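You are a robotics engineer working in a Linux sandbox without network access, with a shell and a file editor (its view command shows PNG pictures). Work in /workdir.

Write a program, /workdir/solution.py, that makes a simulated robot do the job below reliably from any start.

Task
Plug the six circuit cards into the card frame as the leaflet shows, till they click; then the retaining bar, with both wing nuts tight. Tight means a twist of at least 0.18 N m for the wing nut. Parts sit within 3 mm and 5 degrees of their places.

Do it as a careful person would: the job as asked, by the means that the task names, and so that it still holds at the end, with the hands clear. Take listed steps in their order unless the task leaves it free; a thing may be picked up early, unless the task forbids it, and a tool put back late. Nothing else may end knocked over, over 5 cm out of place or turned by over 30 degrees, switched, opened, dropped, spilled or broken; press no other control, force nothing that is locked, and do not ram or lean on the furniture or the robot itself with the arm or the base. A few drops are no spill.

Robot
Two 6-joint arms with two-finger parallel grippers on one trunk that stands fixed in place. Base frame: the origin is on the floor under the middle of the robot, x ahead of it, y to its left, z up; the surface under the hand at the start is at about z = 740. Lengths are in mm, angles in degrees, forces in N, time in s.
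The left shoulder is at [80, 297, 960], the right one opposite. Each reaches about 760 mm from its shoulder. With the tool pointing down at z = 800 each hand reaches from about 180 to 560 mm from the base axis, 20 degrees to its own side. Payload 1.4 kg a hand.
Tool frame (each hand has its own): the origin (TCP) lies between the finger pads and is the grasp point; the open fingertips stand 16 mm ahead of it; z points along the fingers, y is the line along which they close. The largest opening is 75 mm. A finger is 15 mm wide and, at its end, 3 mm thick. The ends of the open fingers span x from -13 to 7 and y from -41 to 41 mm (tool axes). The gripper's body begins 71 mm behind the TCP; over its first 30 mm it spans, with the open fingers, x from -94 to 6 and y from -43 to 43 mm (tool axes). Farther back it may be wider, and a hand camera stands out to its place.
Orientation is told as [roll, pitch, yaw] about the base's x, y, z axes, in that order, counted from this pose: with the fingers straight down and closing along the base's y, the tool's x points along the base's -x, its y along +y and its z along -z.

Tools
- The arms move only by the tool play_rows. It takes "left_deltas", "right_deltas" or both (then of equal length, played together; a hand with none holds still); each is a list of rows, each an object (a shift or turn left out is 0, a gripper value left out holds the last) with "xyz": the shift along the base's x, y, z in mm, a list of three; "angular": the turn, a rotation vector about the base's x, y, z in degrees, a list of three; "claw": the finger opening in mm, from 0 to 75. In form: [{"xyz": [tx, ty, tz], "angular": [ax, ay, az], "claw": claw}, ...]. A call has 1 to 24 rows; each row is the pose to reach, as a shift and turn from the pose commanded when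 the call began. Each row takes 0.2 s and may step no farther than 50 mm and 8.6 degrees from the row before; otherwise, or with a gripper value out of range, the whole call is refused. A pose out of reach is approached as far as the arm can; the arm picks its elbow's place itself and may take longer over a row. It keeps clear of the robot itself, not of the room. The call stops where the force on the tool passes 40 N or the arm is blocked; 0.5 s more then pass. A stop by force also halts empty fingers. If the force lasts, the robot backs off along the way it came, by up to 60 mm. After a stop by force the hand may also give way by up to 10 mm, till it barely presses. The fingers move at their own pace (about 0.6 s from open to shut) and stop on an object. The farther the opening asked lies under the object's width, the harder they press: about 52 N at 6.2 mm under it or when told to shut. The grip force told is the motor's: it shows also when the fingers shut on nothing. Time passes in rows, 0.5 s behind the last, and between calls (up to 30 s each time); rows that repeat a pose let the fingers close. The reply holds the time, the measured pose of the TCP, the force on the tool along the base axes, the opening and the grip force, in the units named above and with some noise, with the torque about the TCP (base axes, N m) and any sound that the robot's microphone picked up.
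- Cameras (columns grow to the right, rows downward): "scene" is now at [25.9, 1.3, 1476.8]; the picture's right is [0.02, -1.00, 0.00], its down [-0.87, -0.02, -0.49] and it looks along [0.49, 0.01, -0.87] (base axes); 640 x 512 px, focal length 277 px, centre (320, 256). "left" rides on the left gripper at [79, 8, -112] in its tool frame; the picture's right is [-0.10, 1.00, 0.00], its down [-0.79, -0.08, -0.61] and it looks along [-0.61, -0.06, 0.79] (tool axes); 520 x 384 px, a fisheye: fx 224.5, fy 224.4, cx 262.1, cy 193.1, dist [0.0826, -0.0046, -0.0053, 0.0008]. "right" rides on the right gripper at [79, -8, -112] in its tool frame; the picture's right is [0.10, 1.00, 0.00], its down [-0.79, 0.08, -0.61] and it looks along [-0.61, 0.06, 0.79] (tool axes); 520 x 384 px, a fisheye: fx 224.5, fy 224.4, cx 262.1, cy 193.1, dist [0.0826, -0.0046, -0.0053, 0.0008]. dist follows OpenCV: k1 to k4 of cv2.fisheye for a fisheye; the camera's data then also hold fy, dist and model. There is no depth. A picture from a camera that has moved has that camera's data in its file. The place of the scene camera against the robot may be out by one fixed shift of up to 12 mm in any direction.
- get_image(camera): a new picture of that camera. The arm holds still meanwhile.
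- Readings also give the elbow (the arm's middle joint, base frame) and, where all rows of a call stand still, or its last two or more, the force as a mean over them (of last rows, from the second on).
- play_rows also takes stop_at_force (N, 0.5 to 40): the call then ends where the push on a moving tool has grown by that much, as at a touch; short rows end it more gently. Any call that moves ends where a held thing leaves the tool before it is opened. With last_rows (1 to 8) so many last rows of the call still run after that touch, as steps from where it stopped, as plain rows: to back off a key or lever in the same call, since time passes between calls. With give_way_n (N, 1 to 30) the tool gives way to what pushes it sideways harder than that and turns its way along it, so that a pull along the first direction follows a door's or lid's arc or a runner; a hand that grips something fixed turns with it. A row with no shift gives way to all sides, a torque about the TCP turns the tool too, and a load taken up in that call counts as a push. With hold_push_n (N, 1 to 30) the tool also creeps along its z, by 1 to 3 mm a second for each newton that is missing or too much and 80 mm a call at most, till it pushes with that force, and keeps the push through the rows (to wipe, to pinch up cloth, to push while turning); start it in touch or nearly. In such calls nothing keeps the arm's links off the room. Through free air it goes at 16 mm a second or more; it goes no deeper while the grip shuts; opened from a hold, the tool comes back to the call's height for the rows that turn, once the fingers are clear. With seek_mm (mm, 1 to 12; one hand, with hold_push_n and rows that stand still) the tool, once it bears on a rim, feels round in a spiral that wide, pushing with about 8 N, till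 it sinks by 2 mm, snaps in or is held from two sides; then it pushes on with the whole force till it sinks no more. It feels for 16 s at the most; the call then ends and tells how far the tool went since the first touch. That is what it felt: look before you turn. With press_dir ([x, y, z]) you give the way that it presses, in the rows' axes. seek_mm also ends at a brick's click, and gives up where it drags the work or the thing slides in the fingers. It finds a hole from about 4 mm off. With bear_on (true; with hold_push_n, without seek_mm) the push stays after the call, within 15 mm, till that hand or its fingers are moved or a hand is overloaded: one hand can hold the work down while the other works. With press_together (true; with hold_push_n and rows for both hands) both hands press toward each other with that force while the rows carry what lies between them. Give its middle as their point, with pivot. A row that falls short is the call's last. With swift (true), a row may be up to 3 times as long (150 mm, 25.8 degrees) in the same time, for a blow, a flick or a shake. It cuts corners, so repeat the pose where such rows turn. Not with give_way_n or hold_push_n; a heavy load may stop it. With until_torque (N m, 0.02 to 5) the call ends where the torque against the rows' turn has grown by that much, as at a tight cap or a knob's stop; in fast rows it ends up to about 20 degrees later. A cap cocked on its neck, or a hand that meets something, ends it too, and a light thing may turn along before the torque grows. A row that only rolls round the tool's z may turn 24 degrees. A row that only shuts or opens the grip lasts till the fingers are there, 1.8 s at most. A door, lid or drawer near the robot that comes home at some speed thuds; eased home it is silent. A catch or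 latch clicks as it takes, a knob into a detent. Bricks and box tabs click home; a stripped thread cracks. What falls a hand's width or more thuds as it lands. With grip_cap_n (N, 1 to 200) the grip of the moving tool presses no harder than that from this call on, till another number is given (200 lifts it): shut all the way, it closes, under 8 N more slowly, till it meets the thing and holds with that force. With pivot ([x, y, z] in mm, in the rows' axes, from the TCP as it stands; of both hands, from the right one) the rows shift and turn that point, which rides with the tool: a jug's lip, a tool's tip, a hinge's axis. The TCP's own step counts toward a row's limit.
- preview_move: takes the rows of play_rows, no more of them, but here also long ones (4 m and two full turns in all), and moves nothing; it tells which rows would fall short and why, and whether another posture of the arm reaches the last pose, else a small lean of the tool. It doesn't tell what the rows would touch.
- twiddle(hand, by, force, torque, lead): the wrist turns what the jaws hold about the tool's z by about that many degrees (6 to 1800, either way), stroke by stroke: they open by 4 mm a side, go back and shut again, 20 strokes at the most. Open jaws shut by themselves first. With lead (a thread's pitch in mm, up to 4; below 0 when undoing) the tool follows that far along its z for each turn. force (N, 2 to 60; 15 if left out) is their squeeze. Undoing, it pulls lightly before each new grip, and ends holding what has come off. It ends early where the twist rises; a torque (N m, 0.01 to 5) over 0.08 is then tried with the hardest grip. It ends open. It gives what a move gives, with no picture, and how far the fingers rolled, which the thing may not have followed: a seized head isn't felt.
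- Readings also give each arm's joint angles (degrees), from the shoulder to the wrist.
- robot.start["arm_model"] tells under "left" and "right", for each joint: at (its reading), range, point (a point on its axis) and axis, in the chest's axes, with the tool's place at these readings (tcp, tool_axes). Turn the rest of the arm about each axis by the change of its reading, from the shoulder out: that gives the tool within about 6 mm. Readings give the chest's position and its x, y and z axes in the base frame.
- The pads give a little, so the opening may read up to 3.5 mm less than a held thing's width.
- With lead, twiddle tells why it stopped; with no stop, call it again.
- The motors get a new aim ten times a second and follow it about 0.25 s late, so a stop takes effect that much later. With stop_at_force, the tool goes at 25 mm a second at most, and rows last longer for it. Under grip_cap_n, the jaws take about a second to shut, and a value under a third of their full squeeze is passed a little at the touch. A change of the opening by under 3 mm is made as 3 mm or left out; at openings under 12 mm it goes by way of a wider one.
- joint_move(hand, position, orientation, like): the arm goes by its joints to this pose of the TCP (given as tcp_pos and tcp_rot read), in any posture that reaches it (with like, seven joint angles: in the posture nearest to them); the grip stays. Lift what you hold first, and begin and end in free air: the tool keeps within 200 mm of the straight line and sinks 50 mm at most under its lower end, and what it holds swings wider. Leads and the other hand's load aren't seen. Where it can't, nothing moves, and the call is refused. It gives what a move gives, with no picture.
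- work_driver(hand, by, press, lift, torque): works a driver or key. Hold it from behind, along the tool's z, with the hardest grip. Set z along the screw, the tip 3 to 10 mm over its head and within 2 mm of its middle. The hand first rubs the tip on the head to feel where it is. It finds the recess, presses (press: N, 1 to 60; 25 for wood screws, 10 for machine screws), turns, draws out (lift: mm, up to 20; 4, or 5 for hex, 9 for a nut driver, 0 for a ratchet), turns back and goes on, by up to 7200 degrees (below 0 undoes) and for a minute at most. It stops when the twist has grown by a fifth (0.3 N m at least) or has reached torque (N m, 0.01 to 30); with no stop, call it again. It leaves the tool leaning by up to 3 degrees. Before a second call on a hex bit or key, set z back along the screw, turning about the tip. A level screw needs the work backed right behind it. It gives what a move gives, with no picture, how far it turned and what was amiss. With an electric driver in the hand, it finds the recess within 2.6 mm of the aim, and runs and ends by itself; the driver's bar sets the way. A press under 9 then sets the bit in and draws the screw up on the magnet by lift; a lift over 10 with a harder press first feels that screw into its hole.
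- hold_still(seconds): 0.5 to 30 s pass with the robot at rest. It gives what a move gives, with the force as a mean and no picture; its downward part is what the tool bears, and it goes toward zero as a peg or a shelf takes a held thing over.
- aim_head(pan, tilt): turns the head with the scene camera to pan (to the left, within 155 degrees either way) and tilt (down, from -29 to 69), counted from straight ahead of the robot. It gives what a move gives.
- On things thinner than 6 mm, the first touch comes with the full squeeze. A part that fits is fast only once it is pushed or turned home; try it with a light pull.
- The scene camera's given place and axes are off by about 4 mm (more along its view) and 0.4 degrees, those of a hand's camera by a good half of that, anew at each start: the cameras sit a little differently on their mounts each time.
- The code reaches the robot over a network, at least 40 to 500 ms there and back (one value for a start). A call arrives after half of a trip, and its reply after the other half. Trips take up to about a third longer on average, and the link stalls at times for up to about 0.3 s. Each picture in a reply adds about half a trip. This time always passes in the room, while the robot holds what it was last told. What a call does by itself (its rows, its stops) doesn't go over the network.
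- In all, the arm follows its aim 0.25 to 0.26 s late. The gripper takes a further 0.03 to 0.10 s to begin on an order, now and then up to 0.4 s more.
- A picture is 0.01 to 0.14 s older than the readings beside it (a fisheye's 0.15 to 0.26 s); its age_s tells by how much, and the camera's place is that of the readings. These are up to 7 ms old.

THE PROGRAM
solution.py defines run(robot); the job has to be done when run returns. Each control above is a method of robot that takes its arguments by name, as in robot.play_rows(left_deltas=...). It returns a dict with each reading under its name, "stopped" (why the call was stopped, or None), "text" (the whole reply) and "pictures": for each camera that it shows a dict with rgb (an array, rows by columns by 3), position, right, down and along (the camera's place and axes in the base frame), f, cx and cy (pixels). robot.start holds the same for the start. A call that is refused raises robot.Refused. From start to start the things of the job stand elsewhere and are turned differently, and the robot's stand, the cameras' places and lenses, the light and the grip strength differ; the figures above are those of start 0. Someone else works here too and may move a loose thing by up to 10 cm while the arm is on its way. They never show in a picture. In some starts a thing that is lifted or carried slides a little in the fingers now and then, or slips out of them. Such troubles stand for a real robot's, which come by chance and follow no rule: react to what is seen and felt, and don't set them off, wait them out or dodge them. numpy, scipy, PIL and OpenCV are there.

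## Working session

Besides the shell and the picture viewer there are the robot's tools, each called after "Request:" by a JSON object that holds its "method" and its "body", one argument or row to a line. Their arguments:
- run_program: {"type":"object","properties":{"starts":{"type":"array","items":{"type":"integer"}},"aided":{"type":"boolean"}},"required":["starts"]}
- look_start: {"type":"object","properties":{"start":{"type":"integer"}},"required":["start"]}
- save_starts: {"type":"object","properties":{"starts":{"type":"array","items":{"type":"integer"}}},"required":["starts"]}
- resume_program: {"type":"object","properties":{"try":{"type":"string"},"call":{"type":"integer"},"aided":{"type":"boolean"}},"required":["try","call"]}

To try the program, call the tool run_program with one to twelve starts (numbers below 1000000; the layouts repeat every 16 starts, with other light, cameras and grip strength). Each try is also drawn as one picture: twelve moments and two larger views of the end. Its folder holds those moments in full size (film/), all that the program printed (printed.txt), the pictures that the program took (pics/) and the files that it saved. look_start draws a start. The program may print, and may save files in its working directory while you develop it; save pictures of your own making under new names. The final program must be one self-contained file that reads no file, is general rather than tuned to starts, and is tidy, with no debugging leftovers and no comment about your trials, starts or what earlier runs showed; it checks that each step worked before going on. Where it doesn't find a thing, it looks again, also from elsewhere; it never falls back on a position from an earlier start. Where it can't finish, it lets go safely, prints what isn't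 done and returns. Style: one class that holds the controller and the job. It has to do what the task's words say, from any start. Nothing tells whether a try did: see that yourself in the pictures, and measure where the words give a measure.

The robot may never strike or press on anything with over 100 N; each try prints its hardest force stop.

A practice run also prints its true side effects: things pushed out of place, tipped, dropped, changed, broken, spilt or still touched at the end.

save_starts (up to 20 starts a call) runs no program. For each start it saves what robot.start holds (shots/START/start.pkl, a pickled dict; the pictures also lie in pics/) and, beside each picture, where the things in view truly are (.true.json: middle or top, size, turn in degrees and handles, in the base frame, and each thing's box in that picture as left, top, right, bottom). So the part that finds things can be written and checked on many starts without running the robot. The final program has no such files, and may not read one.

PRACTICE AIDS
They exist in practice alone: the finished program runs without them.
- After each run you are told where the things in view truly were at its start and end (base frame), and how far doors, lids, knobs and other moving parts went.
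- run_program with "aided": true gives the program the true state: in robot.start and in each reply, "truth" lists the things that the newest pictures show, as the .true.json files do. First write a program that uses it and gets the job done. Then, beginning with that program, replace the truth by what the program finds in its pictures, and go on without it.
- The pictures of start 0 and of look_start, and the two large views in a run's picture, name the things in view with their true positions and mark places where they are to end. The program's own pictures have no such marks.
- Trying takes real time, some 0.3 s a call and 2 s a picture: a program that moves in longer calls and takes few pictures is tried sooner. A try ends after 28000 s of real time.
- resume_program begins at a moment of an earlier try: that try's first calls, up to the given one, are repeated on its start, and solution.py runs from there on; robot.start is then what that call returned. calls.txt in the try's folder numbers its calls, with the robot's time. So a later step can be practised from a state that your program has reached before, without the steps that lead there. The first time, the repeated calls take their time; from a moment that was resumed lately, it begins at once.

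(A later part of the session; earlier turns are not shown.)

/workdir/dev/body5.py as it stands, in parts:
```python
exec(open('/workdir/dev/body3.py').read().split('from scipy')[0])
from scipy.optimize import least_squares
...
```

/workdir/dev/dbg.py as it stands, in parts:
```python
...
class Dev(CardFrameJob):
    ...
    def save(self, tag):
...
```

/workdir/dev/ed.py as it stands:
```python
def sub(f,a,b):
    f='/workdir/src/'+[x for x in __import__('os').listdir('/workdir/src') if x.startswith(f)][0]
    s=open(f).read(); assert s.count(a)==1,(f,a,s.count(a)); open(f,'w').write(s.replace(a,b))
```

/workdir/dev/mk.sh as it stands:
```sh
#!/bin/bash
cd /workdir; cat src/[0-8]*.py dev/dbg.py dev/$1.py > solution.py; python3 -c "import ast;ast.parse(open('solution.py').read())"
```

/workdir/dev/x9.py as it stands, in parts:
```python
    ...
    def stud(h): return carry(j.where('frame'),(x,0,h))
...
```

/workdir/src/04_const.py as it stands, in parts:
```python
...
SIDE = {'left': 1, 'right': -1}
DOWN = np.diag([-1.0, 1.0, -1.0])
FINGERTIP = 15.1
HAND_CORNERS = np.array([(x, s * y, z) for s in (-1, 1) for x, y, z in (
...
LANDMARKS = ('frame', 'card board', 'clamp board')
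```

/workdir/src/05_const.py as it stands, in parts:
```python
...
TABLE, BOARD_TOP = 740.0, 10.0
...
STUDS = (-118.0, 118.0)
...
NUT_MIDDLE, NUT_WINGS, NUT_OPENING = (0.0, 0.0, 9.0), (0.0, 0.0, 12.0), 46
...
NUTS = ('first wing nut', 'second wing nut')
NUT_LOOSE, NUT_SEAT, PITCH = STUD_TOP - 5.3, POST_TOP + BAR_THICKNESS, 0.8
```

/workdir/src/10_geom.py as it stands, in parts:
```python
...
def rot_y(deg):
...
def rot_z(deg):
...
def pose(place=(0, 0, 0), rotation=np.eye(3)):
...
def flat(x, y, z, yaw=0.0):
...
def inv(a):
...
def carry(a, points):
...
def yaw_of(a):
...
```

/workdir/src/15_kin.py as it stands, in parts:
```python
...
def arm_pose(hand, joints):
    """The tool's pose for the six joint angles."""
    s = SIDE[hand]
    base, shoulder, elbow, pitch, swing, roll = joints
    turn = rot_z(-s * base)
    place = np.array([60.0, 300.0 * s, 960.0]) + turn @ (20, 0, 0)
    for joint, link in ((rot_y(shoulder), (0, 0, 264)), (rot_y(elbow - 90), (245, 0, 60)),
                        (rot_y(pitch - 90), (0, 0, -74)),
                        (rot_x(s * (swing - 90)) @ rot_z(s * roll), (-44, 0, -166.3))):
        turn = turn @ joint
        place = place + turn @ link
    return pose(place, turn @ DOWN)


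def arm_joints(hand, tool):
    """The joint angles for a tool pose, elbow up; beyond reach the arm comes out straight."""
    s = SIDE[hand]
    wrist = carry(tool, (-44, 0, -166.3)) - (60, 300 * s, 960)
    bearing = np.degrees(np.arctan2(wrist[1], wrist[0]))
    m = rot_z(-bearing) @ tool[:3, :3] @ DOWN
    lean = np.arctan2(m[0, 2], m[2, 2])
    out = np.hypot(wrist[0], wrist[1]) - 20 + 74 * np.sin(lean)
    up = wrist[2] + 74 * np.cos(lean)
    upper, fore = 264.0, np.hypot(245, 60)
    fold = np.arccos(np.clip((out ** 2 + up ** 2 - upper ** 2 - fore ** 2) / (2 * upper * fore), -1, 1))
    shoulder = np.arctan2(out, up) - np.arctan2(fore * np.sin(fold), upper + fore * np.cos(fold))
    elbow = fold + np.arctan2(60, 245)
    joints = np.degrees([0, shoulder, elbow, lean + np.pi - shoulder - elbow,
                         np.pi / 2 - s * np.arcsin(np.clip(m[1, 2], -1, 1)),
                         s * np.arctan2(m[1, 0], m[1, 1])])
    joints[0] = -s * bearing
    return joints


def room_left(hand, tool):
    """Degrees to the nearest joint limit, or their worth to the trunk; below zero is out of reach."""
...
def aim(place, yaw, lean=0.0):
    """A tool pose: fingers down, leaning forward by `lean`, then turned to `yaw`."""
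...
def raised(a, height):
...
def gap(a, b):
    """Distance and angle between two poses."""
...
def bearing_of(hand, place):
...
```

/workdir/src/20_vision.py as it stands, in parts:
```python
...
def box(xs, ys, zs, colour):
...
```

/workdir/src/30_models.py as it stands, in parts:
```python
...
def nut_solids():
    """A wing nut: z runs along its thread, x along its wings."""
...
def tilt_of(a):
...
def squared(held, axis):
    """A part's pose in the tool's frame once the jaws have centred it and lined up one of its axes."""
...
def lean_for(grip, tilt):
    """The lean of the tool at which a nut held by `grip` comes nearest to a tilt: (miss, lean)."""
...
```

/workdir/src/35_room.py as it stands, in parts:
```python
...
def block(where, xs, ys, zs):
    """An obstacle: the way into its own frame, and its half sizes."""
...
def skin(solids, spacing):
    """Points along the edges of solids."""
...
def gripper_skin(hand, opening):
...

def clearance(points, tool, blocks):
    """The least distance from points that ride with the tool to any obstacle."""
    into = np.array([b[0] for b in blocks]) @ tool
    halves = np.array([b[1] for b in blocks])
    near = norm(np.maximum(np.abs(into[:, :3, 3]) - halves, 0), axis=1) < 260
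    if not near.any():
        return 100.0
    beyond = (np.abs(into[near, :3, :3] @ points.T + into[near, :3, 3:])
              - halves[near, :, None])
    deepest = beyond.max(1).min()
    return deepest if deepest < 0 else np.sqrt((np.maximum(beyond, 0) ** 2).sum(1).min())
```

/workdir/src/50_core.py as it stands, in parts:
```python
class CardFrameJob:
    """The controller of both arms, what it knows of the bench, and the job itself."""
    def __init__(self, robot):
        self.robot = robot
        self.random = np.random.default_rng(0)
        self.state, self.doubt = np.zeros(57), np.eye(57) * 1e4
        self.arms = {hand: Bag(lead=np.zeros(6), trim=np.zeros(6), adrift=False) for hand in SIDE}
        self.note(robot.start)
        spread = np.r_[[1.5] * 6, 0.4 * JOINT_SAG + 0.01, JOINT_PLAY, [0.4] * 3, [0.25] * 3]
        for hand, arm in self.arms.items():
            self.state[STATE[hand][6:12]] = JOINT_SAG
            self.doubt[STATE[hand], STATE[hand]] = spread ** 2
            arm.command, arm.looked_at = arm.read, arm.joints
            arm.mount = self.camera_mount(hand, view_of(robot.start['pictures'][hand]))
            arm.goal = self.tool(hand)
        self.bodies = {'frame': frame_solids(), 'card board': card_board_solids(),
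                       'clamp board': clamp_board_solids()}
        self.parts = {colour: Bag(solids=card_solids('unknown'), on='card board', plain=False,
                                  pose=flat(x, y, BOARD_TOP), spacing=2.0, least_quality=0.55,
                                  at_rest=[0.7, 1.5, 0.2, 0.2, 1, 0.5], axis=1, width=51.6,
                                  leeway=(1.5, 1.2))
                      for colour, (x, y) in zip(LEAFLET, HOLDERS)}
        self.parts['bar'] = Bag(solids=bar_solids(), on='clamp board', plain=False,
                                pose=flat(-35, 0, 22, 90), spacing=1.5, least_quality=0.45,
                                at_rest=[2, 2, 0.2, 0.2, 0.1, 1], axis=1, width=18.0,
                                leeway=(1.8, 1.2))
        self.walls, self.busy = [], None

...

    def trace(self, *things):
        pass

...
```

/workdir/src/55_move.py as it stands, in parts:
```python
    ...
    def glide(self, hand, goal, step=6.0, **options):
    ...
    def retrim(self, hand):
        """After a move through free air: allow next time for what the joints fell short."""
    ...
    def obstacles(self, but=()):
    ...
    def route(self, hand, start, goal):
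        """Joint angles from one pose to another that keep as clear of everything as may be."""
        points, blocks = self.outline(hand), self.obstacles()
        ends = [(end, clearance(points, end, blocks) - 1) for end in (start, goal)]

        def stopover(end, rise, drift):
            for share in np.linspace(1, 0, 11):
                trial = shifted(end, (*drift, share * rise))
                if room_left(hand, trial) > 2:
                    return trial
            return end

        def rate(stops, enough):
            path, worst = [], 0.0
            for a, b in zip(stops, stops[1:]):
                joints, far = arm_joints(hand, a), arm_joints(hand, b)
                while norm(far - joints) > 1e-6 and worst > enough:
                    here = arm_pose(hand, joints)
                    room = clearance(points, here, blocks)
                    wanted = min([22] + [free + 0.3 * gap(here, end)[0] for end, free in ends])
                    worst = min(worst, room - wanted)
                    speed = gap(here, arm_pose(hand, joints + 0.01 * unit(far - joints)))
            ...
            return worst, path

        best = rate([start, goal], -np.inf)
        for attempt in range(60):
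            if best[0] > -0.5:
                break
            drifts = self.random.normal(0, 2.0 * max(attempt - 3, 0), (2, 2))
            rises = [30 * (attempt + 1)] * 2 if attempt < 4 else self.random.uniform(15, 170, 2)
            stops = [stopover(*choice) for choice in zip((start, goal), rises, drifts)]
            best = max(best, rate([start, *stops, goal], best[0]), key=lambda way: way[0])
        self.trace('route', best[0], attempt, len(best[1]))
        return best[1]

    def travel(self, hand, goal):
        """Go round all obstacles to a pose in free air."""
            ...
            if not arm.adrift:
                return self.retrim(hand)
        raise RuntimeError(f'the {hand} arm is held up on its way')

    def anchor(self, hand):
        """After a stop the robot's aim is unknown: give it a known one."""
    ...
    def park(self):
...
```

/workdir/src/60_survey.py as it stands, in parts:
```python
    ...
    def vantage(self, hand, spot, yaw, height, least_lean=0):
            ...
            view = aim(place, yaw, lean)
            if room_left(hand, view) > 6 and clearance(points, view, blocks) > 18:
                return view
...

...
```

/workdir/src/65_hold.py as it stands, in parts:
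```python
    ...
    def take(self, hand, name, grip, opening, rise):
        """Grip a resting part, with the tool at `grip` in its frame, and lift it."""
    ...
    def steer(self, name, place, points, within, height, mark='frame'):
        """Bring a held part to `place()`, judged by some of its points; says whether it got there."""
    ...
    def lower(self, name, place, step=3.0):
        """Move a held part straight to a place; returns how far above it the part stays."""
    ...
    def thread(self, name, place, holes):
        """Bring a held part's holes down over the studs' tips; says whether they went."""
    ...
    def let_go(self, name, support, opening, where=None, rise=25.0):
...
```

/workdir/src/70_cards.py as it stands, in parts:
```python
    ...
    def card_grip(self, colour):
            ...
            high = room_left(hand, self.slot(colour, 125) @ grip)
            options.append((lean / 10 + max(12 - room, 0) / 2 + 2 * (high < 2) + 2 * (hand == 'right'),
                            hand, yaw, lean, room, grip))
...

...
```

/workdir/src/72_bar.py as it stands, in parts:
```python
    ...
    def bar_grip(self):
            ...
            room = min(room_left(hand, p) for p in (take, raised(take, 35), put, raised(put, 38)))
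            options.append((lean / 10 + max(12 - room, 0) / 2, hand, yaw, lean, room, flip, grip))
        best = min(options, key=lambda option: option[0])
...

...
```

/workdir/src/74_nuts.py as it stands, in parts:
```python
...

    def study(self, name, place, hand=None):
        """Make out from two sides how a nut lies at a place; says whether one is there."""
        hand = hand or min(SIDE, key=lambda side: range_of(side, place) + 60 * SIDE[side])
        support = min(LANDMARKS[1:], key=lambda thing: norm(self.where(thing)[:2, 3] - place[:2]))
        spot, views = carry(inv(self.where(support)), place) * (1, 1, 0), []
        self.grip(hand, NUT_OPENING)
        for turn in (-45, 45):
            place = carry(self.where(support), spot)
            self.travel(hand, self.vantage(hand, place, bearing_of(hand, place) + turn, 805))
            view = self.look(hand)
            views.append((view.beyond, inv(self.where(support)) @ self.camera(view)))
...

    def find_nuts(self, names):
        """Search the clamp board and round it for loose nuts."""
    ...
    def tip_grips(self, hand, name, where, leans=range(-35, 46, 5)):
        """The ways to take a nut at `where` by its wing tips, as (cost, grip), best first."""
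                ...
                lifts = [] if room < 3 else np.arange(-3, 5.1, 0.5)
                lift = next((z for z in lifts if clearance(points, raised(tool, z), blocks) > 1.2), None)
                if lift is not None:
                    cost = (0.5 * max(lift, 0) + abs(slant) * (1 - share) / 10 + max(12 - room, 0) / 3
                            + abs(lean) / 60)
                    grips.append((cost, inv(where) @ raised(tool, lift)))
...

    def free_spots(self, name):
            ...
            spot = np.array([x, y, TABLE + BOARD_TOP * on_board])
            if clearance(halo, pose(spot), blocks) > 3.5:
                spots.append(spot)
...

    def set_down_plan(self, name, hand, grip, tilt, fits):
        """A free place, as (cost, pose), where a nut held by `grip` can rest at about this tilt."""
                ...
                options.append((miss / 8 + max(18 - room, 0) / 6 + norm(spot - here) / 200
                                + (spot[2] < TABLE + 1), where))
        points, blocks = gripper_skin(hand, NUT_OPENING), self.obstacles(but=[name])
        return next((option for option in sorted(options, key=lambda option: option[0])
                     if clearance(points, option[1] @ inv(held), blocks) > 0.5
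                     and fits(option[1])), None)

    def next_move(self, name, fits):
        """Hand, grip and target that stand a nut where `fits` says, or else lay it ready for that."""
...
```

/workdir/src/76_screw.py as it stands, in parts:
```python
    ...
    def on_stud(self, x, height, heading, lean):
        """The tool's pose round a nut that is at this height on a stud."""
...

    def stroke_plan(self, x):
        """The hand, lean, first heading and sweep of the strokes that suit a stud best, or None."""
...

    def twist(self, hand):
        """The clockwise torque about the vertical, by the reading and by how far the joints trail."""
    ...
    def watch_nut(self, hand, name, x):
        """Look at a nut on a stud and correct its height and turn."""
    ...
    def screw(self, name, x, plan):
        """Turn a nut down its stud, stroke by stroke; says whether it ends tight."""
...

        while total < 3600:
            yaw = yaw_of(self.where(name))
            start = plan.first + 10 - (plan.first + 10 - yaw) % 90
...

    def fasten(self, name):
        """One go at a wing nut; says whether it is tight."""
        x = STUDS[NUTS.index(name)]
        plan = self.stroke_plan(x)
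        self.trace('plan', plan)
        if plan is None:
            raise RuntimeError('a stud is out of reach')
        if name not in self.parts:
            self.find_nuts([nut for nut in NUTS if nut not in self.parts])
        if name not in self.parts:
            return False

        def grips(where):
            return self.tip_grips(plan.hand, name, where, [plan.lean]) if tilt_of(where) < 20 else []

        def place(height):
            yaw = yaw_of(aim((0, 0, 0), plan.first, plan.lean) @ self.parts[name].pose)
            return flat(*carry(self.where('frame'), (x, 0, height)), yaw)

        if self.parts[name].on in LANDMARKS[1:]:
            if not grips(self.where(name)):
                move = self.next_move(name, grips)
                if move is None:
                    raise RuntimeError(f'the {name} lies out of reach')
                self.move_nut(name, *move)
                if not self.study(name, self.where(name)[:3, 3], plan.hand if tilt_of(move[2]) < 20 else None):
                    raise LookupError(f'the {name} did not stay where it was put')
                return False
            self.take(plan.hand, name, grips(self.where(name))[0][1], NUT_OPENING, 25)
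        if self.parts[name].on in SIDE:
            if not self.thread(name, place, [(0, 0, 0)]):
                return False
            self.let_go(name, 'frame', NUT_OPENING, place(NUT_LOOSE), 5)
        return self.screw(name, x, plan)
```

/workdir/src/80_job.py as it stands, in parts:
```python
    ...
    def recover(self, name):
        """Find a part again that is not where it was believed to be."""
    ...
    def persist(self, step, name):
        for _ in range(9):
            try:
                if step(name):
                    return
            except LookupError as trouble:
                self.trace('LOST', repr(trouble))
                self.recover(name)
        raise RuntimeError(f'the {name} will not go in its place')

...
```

View /workdir/tmp/b.png

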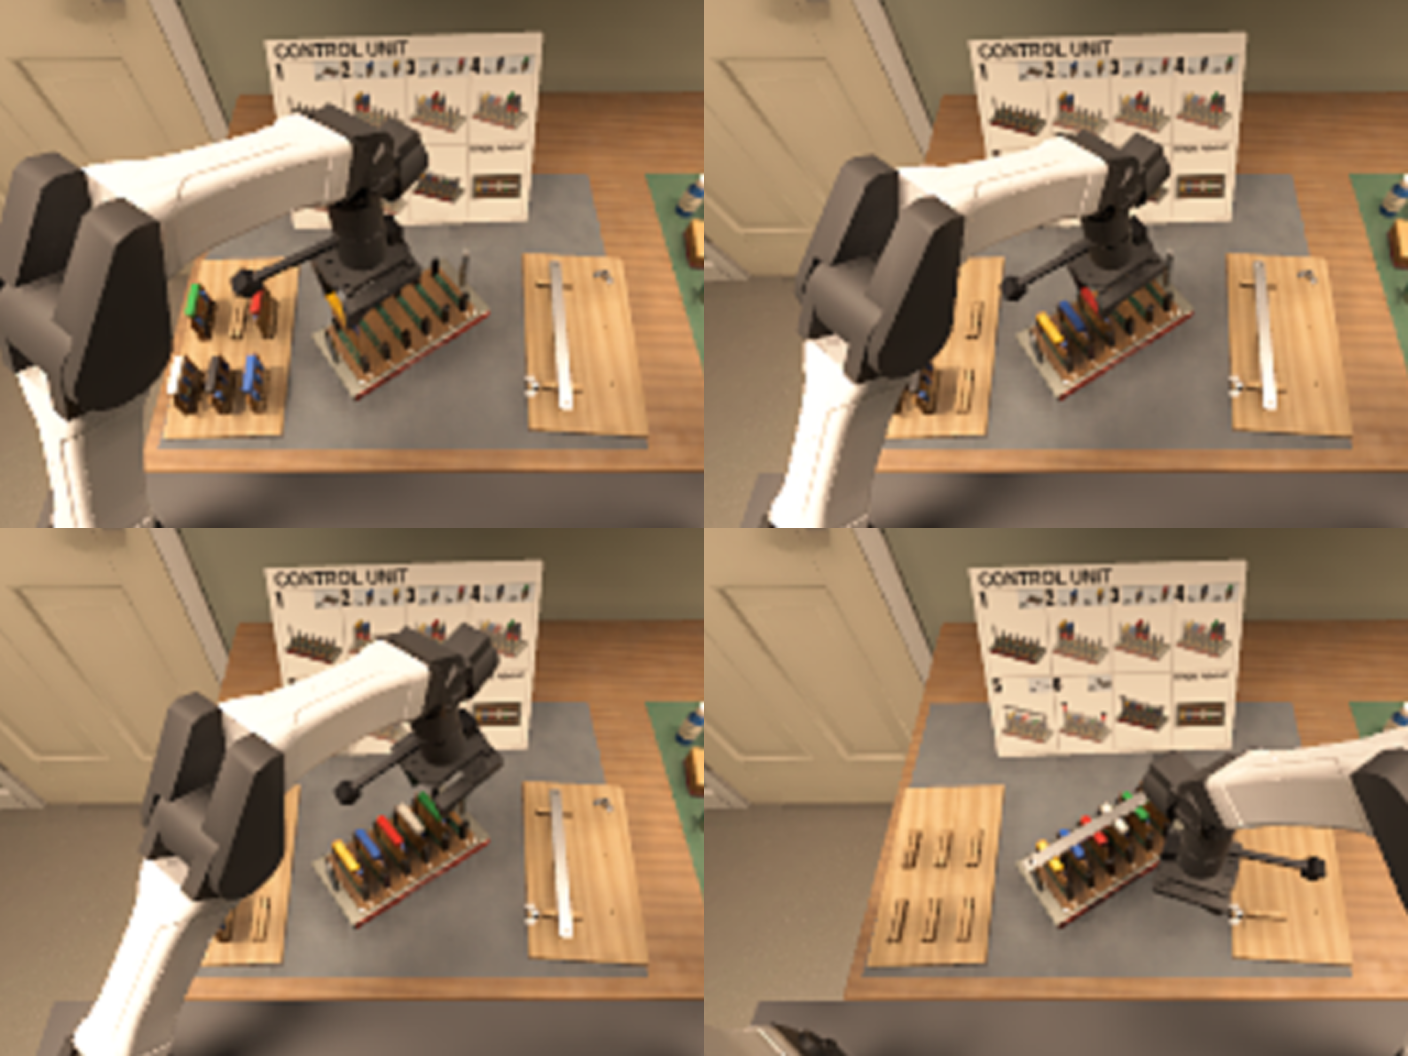

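```bash
cd /workdir; python3 - <<'EOF'
import sys; sys.path.insert(0,'/workdir/dev')
from ed import sub
s=open('/workdir/src/35_room.py').read()
s=s[:s.index('def clearance')]+'''def distance(points, where, blocks):
    """The least distance to any obstacle from points that are carried to a pose."""
    into = np.array([b[0] for b in blocks]) @ where
    halves = np.array([b[1] for b in blocks])
    near = norm(np.maximum(np.abs(into[:, :3, 3]) - halves, 0), axis=1) < norm(points, axis=1).max() + 30
    if not near.any():
        return 30.0
    beyond = np.abs(into[near, :3, :3] @ points.T + into[near, :3, 3:]) - halves[near, :, None]
    deepest = beyond.max(1).min()
    return deepest if deepest < 0 else np.sqrt((np.maximum(beyond, 0) ** 2).sum(1).min())


WRIST_SKIN = skin([box((-35, 98), (-34, 34), (-34, top), 'finger') for top in (34, 100)]
                  + [box((-35, 98), (-12, 12), (-36, 12), 'finger')], 14)


def clearance(hand, points, tool, blocks):
    """The least distance to any obstacle from the wrist and from points that ride with the tool."""
    base, *bends = arm_joints(hand, tool)[:4]
    wrist = pose(carry(tool, WRIST), rot_z(-SIDE[hand] * base) @ rot_y(sum(bends) - 180))
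    return min(distance(points, tool, blocks), distance(WRIST_SKIN, wrist, blocks) - 4)

'''
open('/workdir/src/35_room.py','w').write(s)
sub('04',"FINGERTIP = 15.1","FINGERTIP, WRIST = 15.1, (-44, 0, -166.3)")
sub('15',"carry(tool, (-44, 0, -166.3))","carry(tool, WRIST)")
sub('15',"rot_z(s * roll), (-44, 0, -166.3))","rot_z(s * roll), WRIST)")
sub('55',"(end, clearance(points, end, blocks) - 1)","(end, clearance(hand, points, end, blocks) - 1)")
sub('55','''            for a, b in zip(stops, stops[1:]):
                joints, far = arm_joints(hand, a), arm_joints(hand, b)
''','''            for joints, far in zip(stops, stops[1:]):
''')
sub('55',"room = clearance(points, here, blocks)","room = clearance(hand, points, here, blocks)")
sub('55','''                if room_left(hand, trial) > 2:
                    return trial
            return end
''','''                if room_left(hand, trial) > 2:
                    return arm_joints(hand, trial)
            return arm_joints(hand, end)
''')
sub('55','''        best = rate([start, goal], -np.inf)
        for attempt in range(60):
            if best[0] > -0.5:
                break
            drifts = self.random.normal(0, 2.0 * max(attempt - 3, 0), (2, 2))
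            rises = [30 * (attempt + 1)] * 2 if attempt < 4 else self.random.uniform(15, 170, 2)
            stops = [stopover(*choice) for choice in zip((start, goal), rises, drifts)]
            best = max(best, rate([start, *stops, goal], best[0]), key=lambda way: way[0])
        self.trace('route', best[0], attempt, len(best[1]))
''','''        first, last = arm_joints(hand, start), arm_joints(hand, goal)
        best = rate([first, last], -np.inf)
        for attempt in range(150):
            if best[0] > -0.5 - attempt / 12:
                break
            drifts = self.random.normal(0, np.clip(attempt - 3, 0, 40), (2, 2))
            rises = [30 * (attempt + 1)] * 2 if attempt < 4 else self.random.uniform(15, 170, 2)
            stops = [stopover(*choice) for choice in zip((start, goal), rises, drifts)]
            if attempt > 4 and attempt % 2:
                stops.insert(1, np.mean(stops, 0) - (0, *self.random.uniform(0, 25, 2), 0, 0, 0))
            best = max(best, rate([first, *stops, last], best[0]), key=lambda way: way[0])
        self.trace('route', best[0], attempt, len(best[1]))
        if best[0] < -17:
            raise RuntimeError(f'the {hand} arm finds no clear way')
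''')
sub('55','''            self.retrim(hand)
            if self.arms[hand].adrift:
                return False
''','''            if self.arms[hand].adrift or gap(self.tool(hand), goal)[0] > 11:
                self.glide(hand, raised(self.tool(hand), 25))
                raise RuntimeError(f'something is in the way of the {hand} hand')
            self.retrim(hand)
''')
sub('60',"clearance(points, view, blocks) > 18","clearance(hand, points, view, blocks) > 18")
sub('74',"clearance(points, raised(tool, z), blocks) > 1.2","clearance(hand, points, raised(tool, z), blocks) > 1.2")
sub('74',"clearance(halo, pose(spot), blocks)","distance(halo, pose(spot), blocks)")
sub('74',"clearance(points, option[1] @ inv(held), blocks)","clearance(hand, points, option[1] @ inv(held), blocks)")
sub('74',"                            + abs(lean) / 60)","                            + abs(lean) / 60 + self.whim())")
sub('74',"+ (spot[2] < TABLE + 1), where))","+ (spot[2] < TABLE + 1) + self.whim(), where))")
sub('70',"+ 2 * (hand == 'right'),","+ 2 * (hand == 'right') + self.whim(),")
sub('72',"max(12 - room, 0) / 2, hand","max(12 - room, 0) / 2 + self.whim(), hand")
sub('50',"self.walls, self.busy = [], None","self.walls, self.busy, self.setbacks = [], None, 0")
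sub('50','''    def trace(self''','''    def whim(self):
        """A random extra cost after setbacks, so that another way gets its turn."""
        return self.random.uniform(0, 1.5 * self.setbacks)

    def trace(self''')
s=open('/workdir/src/74_nuts.py').read()
s=s[:s.index('    def next_move')]+'''    def set_down(self, name, grip, target):
        """Put the held nut down at a place on a board or the table."""
        support = self.nearest_board(target[:3, 3])
        target = inv(self.where(support)) @ target
        tool = target @ inv(squared(inv(grip), 0))
        corners = np.vstack([solid.corners for solid in nut_solids()])

        def place(height):
            where = tool @ self.parts[name].pose
            sunk = carry(target, corners)[:, 2].min() - carry(where, corners)[:, 2].min()
            return self.where(support) @ raised(where, sunk + height)

        self.steer(name, lambda: place(4), [(0, 0, 0)], (5, 1.5), 12, None)
        self.lower(name, place(-0.5), 2)
        self.let_go(name, support, NUT_OPENING)

    def next_move(self, name, reaches):
        """What to do with a nut that is bound for a stud.

        It goes there at once if a hand can hold it upright over the stud. Otherwise it is stood
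        where a hand can take it so, stood anywhere, or laid ready for being stood up.
        """
        nut = self.parts[name]

        def onto_stud(hand, grip):
            miss, lean = lean_for(grip, 0)
            for reach in reaches:
                if (reach.hand, reach.lean) == (hand, lean) and miss < 6 and reach.rooms.max() > 3:
                    costs = np.maximum(14 - reach.rooms, 0) / 2 + np.abs(TURNS) / 90 + lean / 20
                    return costs.min(), aim((0, 0, 0), reach.headings[costs.argmin()], lean)

        def fits(where):
            return any(onto_stud(reach.hand, grip) for reach in reaches if reach.rooms.max() > 6
                       for _, grip in self.tip_grips(reach.hand, name, where, [reach.lean]))

        def ready(hand, where):
            return any(lean_for(grip, 0)[0] < 17 for _, grip in self.tip_grips(hand, name, where, (-35, -30, 40, 45)))

        holds = [(0, nut.on, inv(nut.pose))] if nut.on in SIDE else sorted(
            ((cost, hand, grip) for hand in SIDE for cost, grip in self.tip_grips(hand, name, self.where(name))),
            key=lambda hold: hold[0])
        for stage in (onto_stud,
                      lambda hand, grip: self.set_down_plan(name, hand, grip, 0, fits),
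                      lambda hand, grip: self.set_down_plan(name, hand, grip, 0, lambda where: True),
                      lambda hand, grip: self.set_down_plan(name, hand, grip, 90, lambda where: ready(hand, where))):
            moves = []
            for cost, hand, grip in holds:
                plan = (len(moves) < 3 or stage is onto_stud) and stage(hand, grip)
                if plan:
                    moves.append(Bag(cost=cost + plan[0], hand=hand, grip=grip, target=plan[1],
                                     onto_stud=stage is onto_stud))
            if moves:
                return min(moves, key=lambda move: move.cost)
        raise RuntimeError(f'the {name} lies out of reach')

'''
s=s.replace('''        support = min(LANDMARKS[1:], key=lambda thing: norm(self.where(thing)[:2, 3] - place[:2]))
''','''        support = self.nearest_board(place)
''').replace('''    def study(self''','''    def nearest_board(self, place):
        return min(LANDMARKS[1:], key=lambda board: norm(self.where(board)[:2, 3] - place[:2]))

    def study(self''')
s=s.replace('''        return next((option for option in sorted(options, key=lambda option: option[0])
''','''        return next((option for option in sorted(options, key=lambda option: option[0])[:400]
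''')
open('/workdir/src/74_nuts.py','w').write(s)

s=open('/workdir/src/76_screw.py').read()
a=s.index('    def stroke_plan'); b=s.index('    def twist')
s=s[:a]+'''    def reaches(self, x):
        """For each hand and lean, the room that the arm has at a stud, heading by heading."""
        blocks, reaches = self.obstacles(but=NUTS), []
        for hand, lean in product(SIDE, range(0, 46, 5)):
            body = gripper_skin(hand, NUT_OPENING)
            headings = bearing_of(hand, carry(self.where('frame'), (x, 0, 0))) + TURNS
            rooms = []
            for tool in (self.on_stud(x, NUT_SEAT, heading, lean) for heading in headings):
                room = min(room_left(hand, tool), room_left(hand, raised(tool, 25)) + 2)
                rooms.append(room if room < 0 else min(room, clearance(hand, body[body[:, 2] < -20], tool, blocks) - 3))
            reaches.append(Bag(hand=hand, lean=lean, headings=headings, rooms=np.array(rooms)))
        return reaches

    def stroke_plan(self, reaches):
        """The hand, lean, first heading and sweep of the best strokes at a stud, or None."""
        plans = []
        for reach, sweep in product(reaches, (90, 180)):
            for k in range(sweep // 10, len(TURNS) - 1):
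                room = min(*reach.rooms[k - sweep // 10:k + 1], reach.rooms[k + 1] + 4)
                cost = (reach.lean / 20 + max(12 - room, 0) / 2 + 2.0 * (sweep == 90)
                        + abs(TURNS[k] - sweep / 2) / 200 + self.whim())
                if room > 2:
                    plans.append(Bag(cost=cost, room=room, hand=reach.hand, lean=reach.lean,
                                     first=reach.headings[k], sweep=sweep))
        return min(plans, key=lambda plan: plan.cost, default=None)

'''+s[b:]
s=s.replace('''        while total < 3600:
''','''        self.grip(hand, NUT_OPENING)
        self.travel(hand, raised(tool(heading), 25))
        self.watch_nut(hand, name, x)
        while total < 3600:
''')
s=s[:s.index('    def fasten')]+'''    def fasten(self, name):
        """One go at a wing nut; says whether it is tight."""
        x = STUDS[NUTS.index(name)]
        reaches = self.reaches(x)
        plan = self.stroke_plan(reaches)
        self.trace('plan', plan)
        if plan is None:
            raise RuntimeError('a stud is out of reach')
        if name not in self.parts:
            self.find_nuts([nut for nut in NUTS if nut not in self.parts])
        if name not in self.parts:
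            raise RuntimeError(f'the {name} is not to be seen')
        nut = self.parts[name]
        if nut.on != 'frame':
            move = self.next_move(name, reaches)
            self.trace('MOVE', move.hand, move.onto_stud, move.cost, move.target[:3, 3], tilt_of(move.target), arm_joints(move.hand, self.where(name) @ move.grip).round())
            if nut.on not in SIDE:
                self.take(move.hand, name, move.grip, NUT_OPENING, 25)
            if not move.onto_stud:
                self.set_down(name, move.grip, move.target)
                if not self.study(name, self.where(name)[:3, 3]):
                    raise LookupError(f'the {name} did not stay where it was put')
                return False

            def place(height):
                return flat(*carry(self.where('frame'), (x, 0, height)), yaw_of(move.target @ nut.pose))

            if not self.thread(name, place, [(0, 0, 0)]):
                return False
            self.let_go(name, 'frame', NUT_OPENING, place(NUT_LOOSE))
        return self.screw(name, x, plan)

'''
open('/workdir/src/76_screw.py','w').write(s)
sub('05',"TIGHT =","TURNS = np.arange(-120, 121, 10)   # headings tried at a stud, from the arm's own bearing\nTIGHT =")
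sub('80','''        for _ in range(9):
            try:
                if step(name):
                    return
            except LookupError as trouble:
                self.trace('LOST', repr(trouble))
                self.recover(name)
''','''        self.setbacks = 0
        for _ in range(10):
            try:
                if step(name):
                    return
            except LookupError as trouble:
                self.trace('LOST', repr(trouble))
                self.recover(name)
            except RuntimeError as trouble:
                self.trace('SETBACK', repr(trouble))
                self.setbacks += 1
''')
EOF
cat > dev/xnuts.py <<'EOF'
import glob as _g
def main(j):
    j.setbacks=0
    for name in NUTS:
        if name in j.parts and j.parts[name].on=='frame' and j.parts[name].pose[2,3]<NUT_SEAT+0.5: continue
        j.save('before '+name); j.persist(j.fasten,name)
    j.park(); print('ALL DONE')
LOAD=_g.glob('/workdir/runs/030_start*/before first*.pkl')
EOF
dev/mk.sh xnuts
cat > dev/off.py <<'EOF'
"""Offline: load a saved job state."""
import pickle,glob,time,sys
exec(''.join(open(f).read() for f in sorted(glob.glob('/workdir/src/[0-8]*.py'))))
np.set_printoptions(precision=1,suppress=True,linewidth=200)
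def load(f):
    j=CardFrameJob.__new__(CardFrameJob); j.__dict__.update(pickle.load(open(f,'rb'))); j.setbacks=0; return j
EOF
cat > dev/o1.py <<'EOF'
exec(open('/workdir/dev/off.py').read())
L={0:((412,32,-55),(391,292),(395,-247)),1:((443,101,168),(437,314),(415,-202)),2:((442,33,-131),(491,278),(476,-236)),3:((495,-63,-50),(489,185),(493,-324)),4:((402,-33,83),(501,224),(477,-276)),5:((304,74,-33),(316,318),(348,-161)),6:((395,10,162),(386,239),(370,-316)),7:((462,-70,97),(493,181),(491,-321)),8:((426,61,148),(443,308),(425,-208)),9:((452,140,-175),(497,323),(490,-170)),10:((392,-31,-115),(423,236),(424,-284)),11:((527,-30,-9),(532,170),(521,-316)),12:((365,-87,-23),(382,156),(394,-337)),13:((469,80,-27),(497,307),(471,-207)),14:((469,-125,-9),(476,101),(479,-345)),15:((427,31,-70),(434,292),(448,-249))}
def setup(k,f='/workdir/runs/030_start48/before first wing nut.pkl'):
    j=load(f); fr,cb,cl=L[k]
    j.state[48:51]=fr; j.state[51:53]=cb; j.state[54:56]=cl
    j.front,j.back,j.side=min(cb[0],cl[0])-140,(cb[0]+cl[0])/2+235,cl[1]-200
    j.walls[0]=block(pose(),(j.back,1200),(-900,900),(0,TABLE+270)); j.walls[1]=block(pose(),(0,900),(-1000,j.side),(0,TABLE+110))
    return j
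if __name__=='__main__':
  for k in L:
    j=setup(k); out=[]
    for x in STUDS:
        t=time.time(); R=j.reaches(x); p=j.stroke_plan(R)
        out.append('None' if p is None else '%s lean %d sweep %d room %.0f cost %.1f'%(p.hand,p.lean,p.sweep,p.room,p.cost))
        out.append('R%.0f'%max(r.rooms.max() for r in R if r.hand=='right'))
    print(k,out,round(time.time()-t,1))
EOF
python3 dev/o1.py
```

```text
0 ['left lean 0 sweep 180 room 23 cost 0.0', 'R26', 'right lean 10 sweep 90 room 12 cost 2.5', 'R36'] 0.2
1 ['left lean 30 sweep 90 room 19 cost 3.5', 'R26', 'left lean 0 sweep 180 room 23 cost 0.0', 'R23'] 0.2
2 ['left lean 15 sweep 90 room 16 cost 2.8', 'R26', 'right lean 0 sweep 180 room 18 cost 0.0', 'R23'] 0.2
3 ['left lean 5 sweep 180 room 14 cost 0.2', 'R26', 'right lean 25 sweep 90 room 19 cost 3.3', 'R26'] 0.1
4 ['right lean 0 sweep 180 room 22 cost 0.0', 'R23', 'left lean 0 sweep 180 room 13 cost 0.0', 'R27'] 0.2
5 ['None', 'R13', 'left lean 5 sweep 180 room 14 cost 0.2', 'R36'] 0.2
6 ['right lean 25 sweep 90 room 22 cost 3.3', 'R34', 'left lean 0 sweep 180 room 23 cost 0.0', 'R31'] 0.3
7 ['right lean 5 sweep 180 room 18 cost 0.2', 'R26', 'left lean 10 sweep 180 room 11 cost 1.0', 'R26'] 0.2
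8 ['left lean 35 sweep 90 room 23 cost 3.8', 'R35', 'left lean 0 sweep 180 room 23 cost 0.0', 'R26'] 0.2
9 ['left lean 25 sweep 90 room 19 cost 3.3', 'R-8', 'left lean 0 sweep 180 room 23 cost 0.0', 'R23'] 0.2
10 ['left lean 5 sweep 180 room 16 cost 0.2', 'R26', 'right lean 0 sweep 180 room 23 cost 0.0', 'R23'] 0.2
11 ['right lean 5 sweep 180 room 13 cost 0.2', 'R23', 'None', 'R26'] 0.1
12 ['left lean 0 sweep 180 room 17 cost 0.0', 'R29', 'right lean 5 sweep 180 room 12 cost 0.5', 'R36'] 0.2
13 ['left lean 0 sweep 180 room 23 cost 0.0', 'R26', 'left lean 45 sweep 90 room 23 cost 4.3', 'R26'] 0.1
14 ['right lean 0 sweep 180 room 23 cost 0.0', 'R23', 'right lean 30 sweep 90 room 16 cost 3.5', 'R32'] 0.1
15 ['left lean 0 sweep 180 room 22 cost 0.0', 'R26', 'right lean 10 sweep 180 room 11 cost 1.0', 'R26'] 0.2
```

```bash
cd /workdir && ls && wc -l src/*.py && cat dev/mk.sh dev/dbg.py dev/xall.py dev/xnuts.py dev/t.sh
```

```text
dev
pics
runs
shots
solution.py
src
start0
tmp
   16 src/00_head.py
   20 src/04_const.py
   28 src/05_const.py
   63 src/10_geom.py
  119 src/15_kin.py
  313 src/20_vision.py
   72 src/25_search.py
  146 src/30_models.py
   53 src/35_room.py
  224 src/50_core.py
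  202 src/55_move.py
  122 src/60_survey.py
  104 src/65_hold.py
   42 src/70_cards.py
   38 src/72_bar.py
  163 src/74_nuts.py
  134 src/76_screw.py
   31 src/80_job.py
 1890 total
#!/bin/bash
cd /workdir; cat src/[0-8]*.py dev/dbg.py dev/$1.py > solution.py; python3 -c "import ast;ast.parse(open('solution.py').read())"

import pickle, time, os
np.set_printoptions(precision=2, suppress=True, linewidth=220)
T0 = time.time()
class Dev(CardFrameJob):
    def __init__(self, robot, load=None):
        if load:
            if isinstance(load, str): load = [load]
            self.__dict__.update(min((pickle.load(open(l, 'rb')) for l in load), key=lambda d: abs(d['now'] - robot.start['time']))); self.robot = robot
            self.log = open('trace.txt', 'w'); self.snaps = []
            return
        self.log = open('trace.txt', 'w'); self.n = 0; self.pic = 0; self.now = robot.start['time']; self.snaps = []
        super().__init__(robot)
    def save(self, tag):
        self.trace('SAVE', tag, self.n, 'wall %.0f cpu %.0f' % (time.time() - T0, time.process_time()))
        pickle.dump({k: v for k, v in vars(self).items() if k not in ('robot', 'log', 'snaps', 'reply')}, open(f'{tag}.pkl', 'wb'))
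    def call(self, name, **k):
        self.n += 1
        r = super().call(name, **k); self.now = r.get('time', self.now); self.reply = r
        if name == 'get_image': self.pic = self.n; self.trace('PIC', k['camera'])
        if name == 'preview_move': return r
        if r.get('stopped'): self.trace('STOPPED', r['stopped'])
        for line in r['text'].split('\n'):
            if not line.startswith(('left_', 'right_', 'time', 'chest', 'head', 'picture')) and 'joints allow' not in line and 'taken' not in line and 'stops so far' not in line and line.strip(): self.trace('TEXT', line[:300])
        return r
    def look(self, hand):
        v = super().look(hand); self.snap(hand)
        for t in self.reply.get('truth', []):
            key = t['name'] + (str(t.get('id', '')) if 'nut' in t['name'] else ''); seen = self.__dict__.setdefault('truths', {})
            now = (*t['centre'], t.get('yaw', 0), t.get('tilt', 0))
            if not any(np.abs(np.subtract(now, old)).max() < 2.5 for old in seen.get(key, [])[-2 if 'nut' in key else -1:]):
                if key in seen: self.trace('TRUTH', t['name'], now)
                seen.setdefault(key, []).append(now)
        return v
    def snap(self, hand):
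        import copy
        self.snaps.append(dict(n=self.pic, hand=hand, state=self.state.copy(), doubt=self.doubt.copy(), walls=self.walls,
            arms={h: copy.deepcopy(vars(a)) for h, a in self.arms.items()}, parts={k: copy.deepcopy({a: b for a, b in vars(p).items() if a != 'solids'}) for k, p in self.parts.items()}))
    def trace(self, *things):
        out = []
        for t in things:
            if isinstance(t, Bag) and hasattr(t, 'quality'): out.append('q%.2f n%d' % (t.quality, t.count))
            elif isinstance(t, float): out.append('%.2f' % t)
            elif isinstance(t, np.ndarray): out.append(' '.join(str(t).split()))
            else: out.append(str(t))
        print('%d %.0fs' % (self.n, self.now), *out, file=self.log, flush=True)
    def dump(self):
        pickle.dump(self.snaps, open('snaps.pkl', 'wb'))
def run(robot):
    job = Dev(robot, globals().get('LOAD'))
    try:
        main(job)
    except Exception:
        import traceback; traceback.print_exc(); print(traceback.format_exc(), file=job.log, flush=True)
    finally:
        job.trace('END wall %.0f cpu %.0f' % (time.time() - T0, time.process_time())); job.dump()
def main(j):
    j.work(); print('ALL DONE')
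import glob as _g
def main(j):
    j.setbacks=0
    for name in NUTS:
        if name in j.parts and j.parts[name].on=='frame' and j.parts[name].pose[2,3]<NUT_SEAT+0.5: continue
        j.save('before '+name); j.persist(j.fasten,name)
    j.park(); print('ALL DONE')
LOAD=_g.glob('/workdir/runs/030_start*/before first*.pkl')
#!/bin/bash
# usage: t.sh RUN [extra exclude regex]
grep -vE "PIC|route -?0.0|sight c|${2:-zzzz}" /workdir/runs/$1*/trace.txt -h | cut -c1-${W:-170}
```

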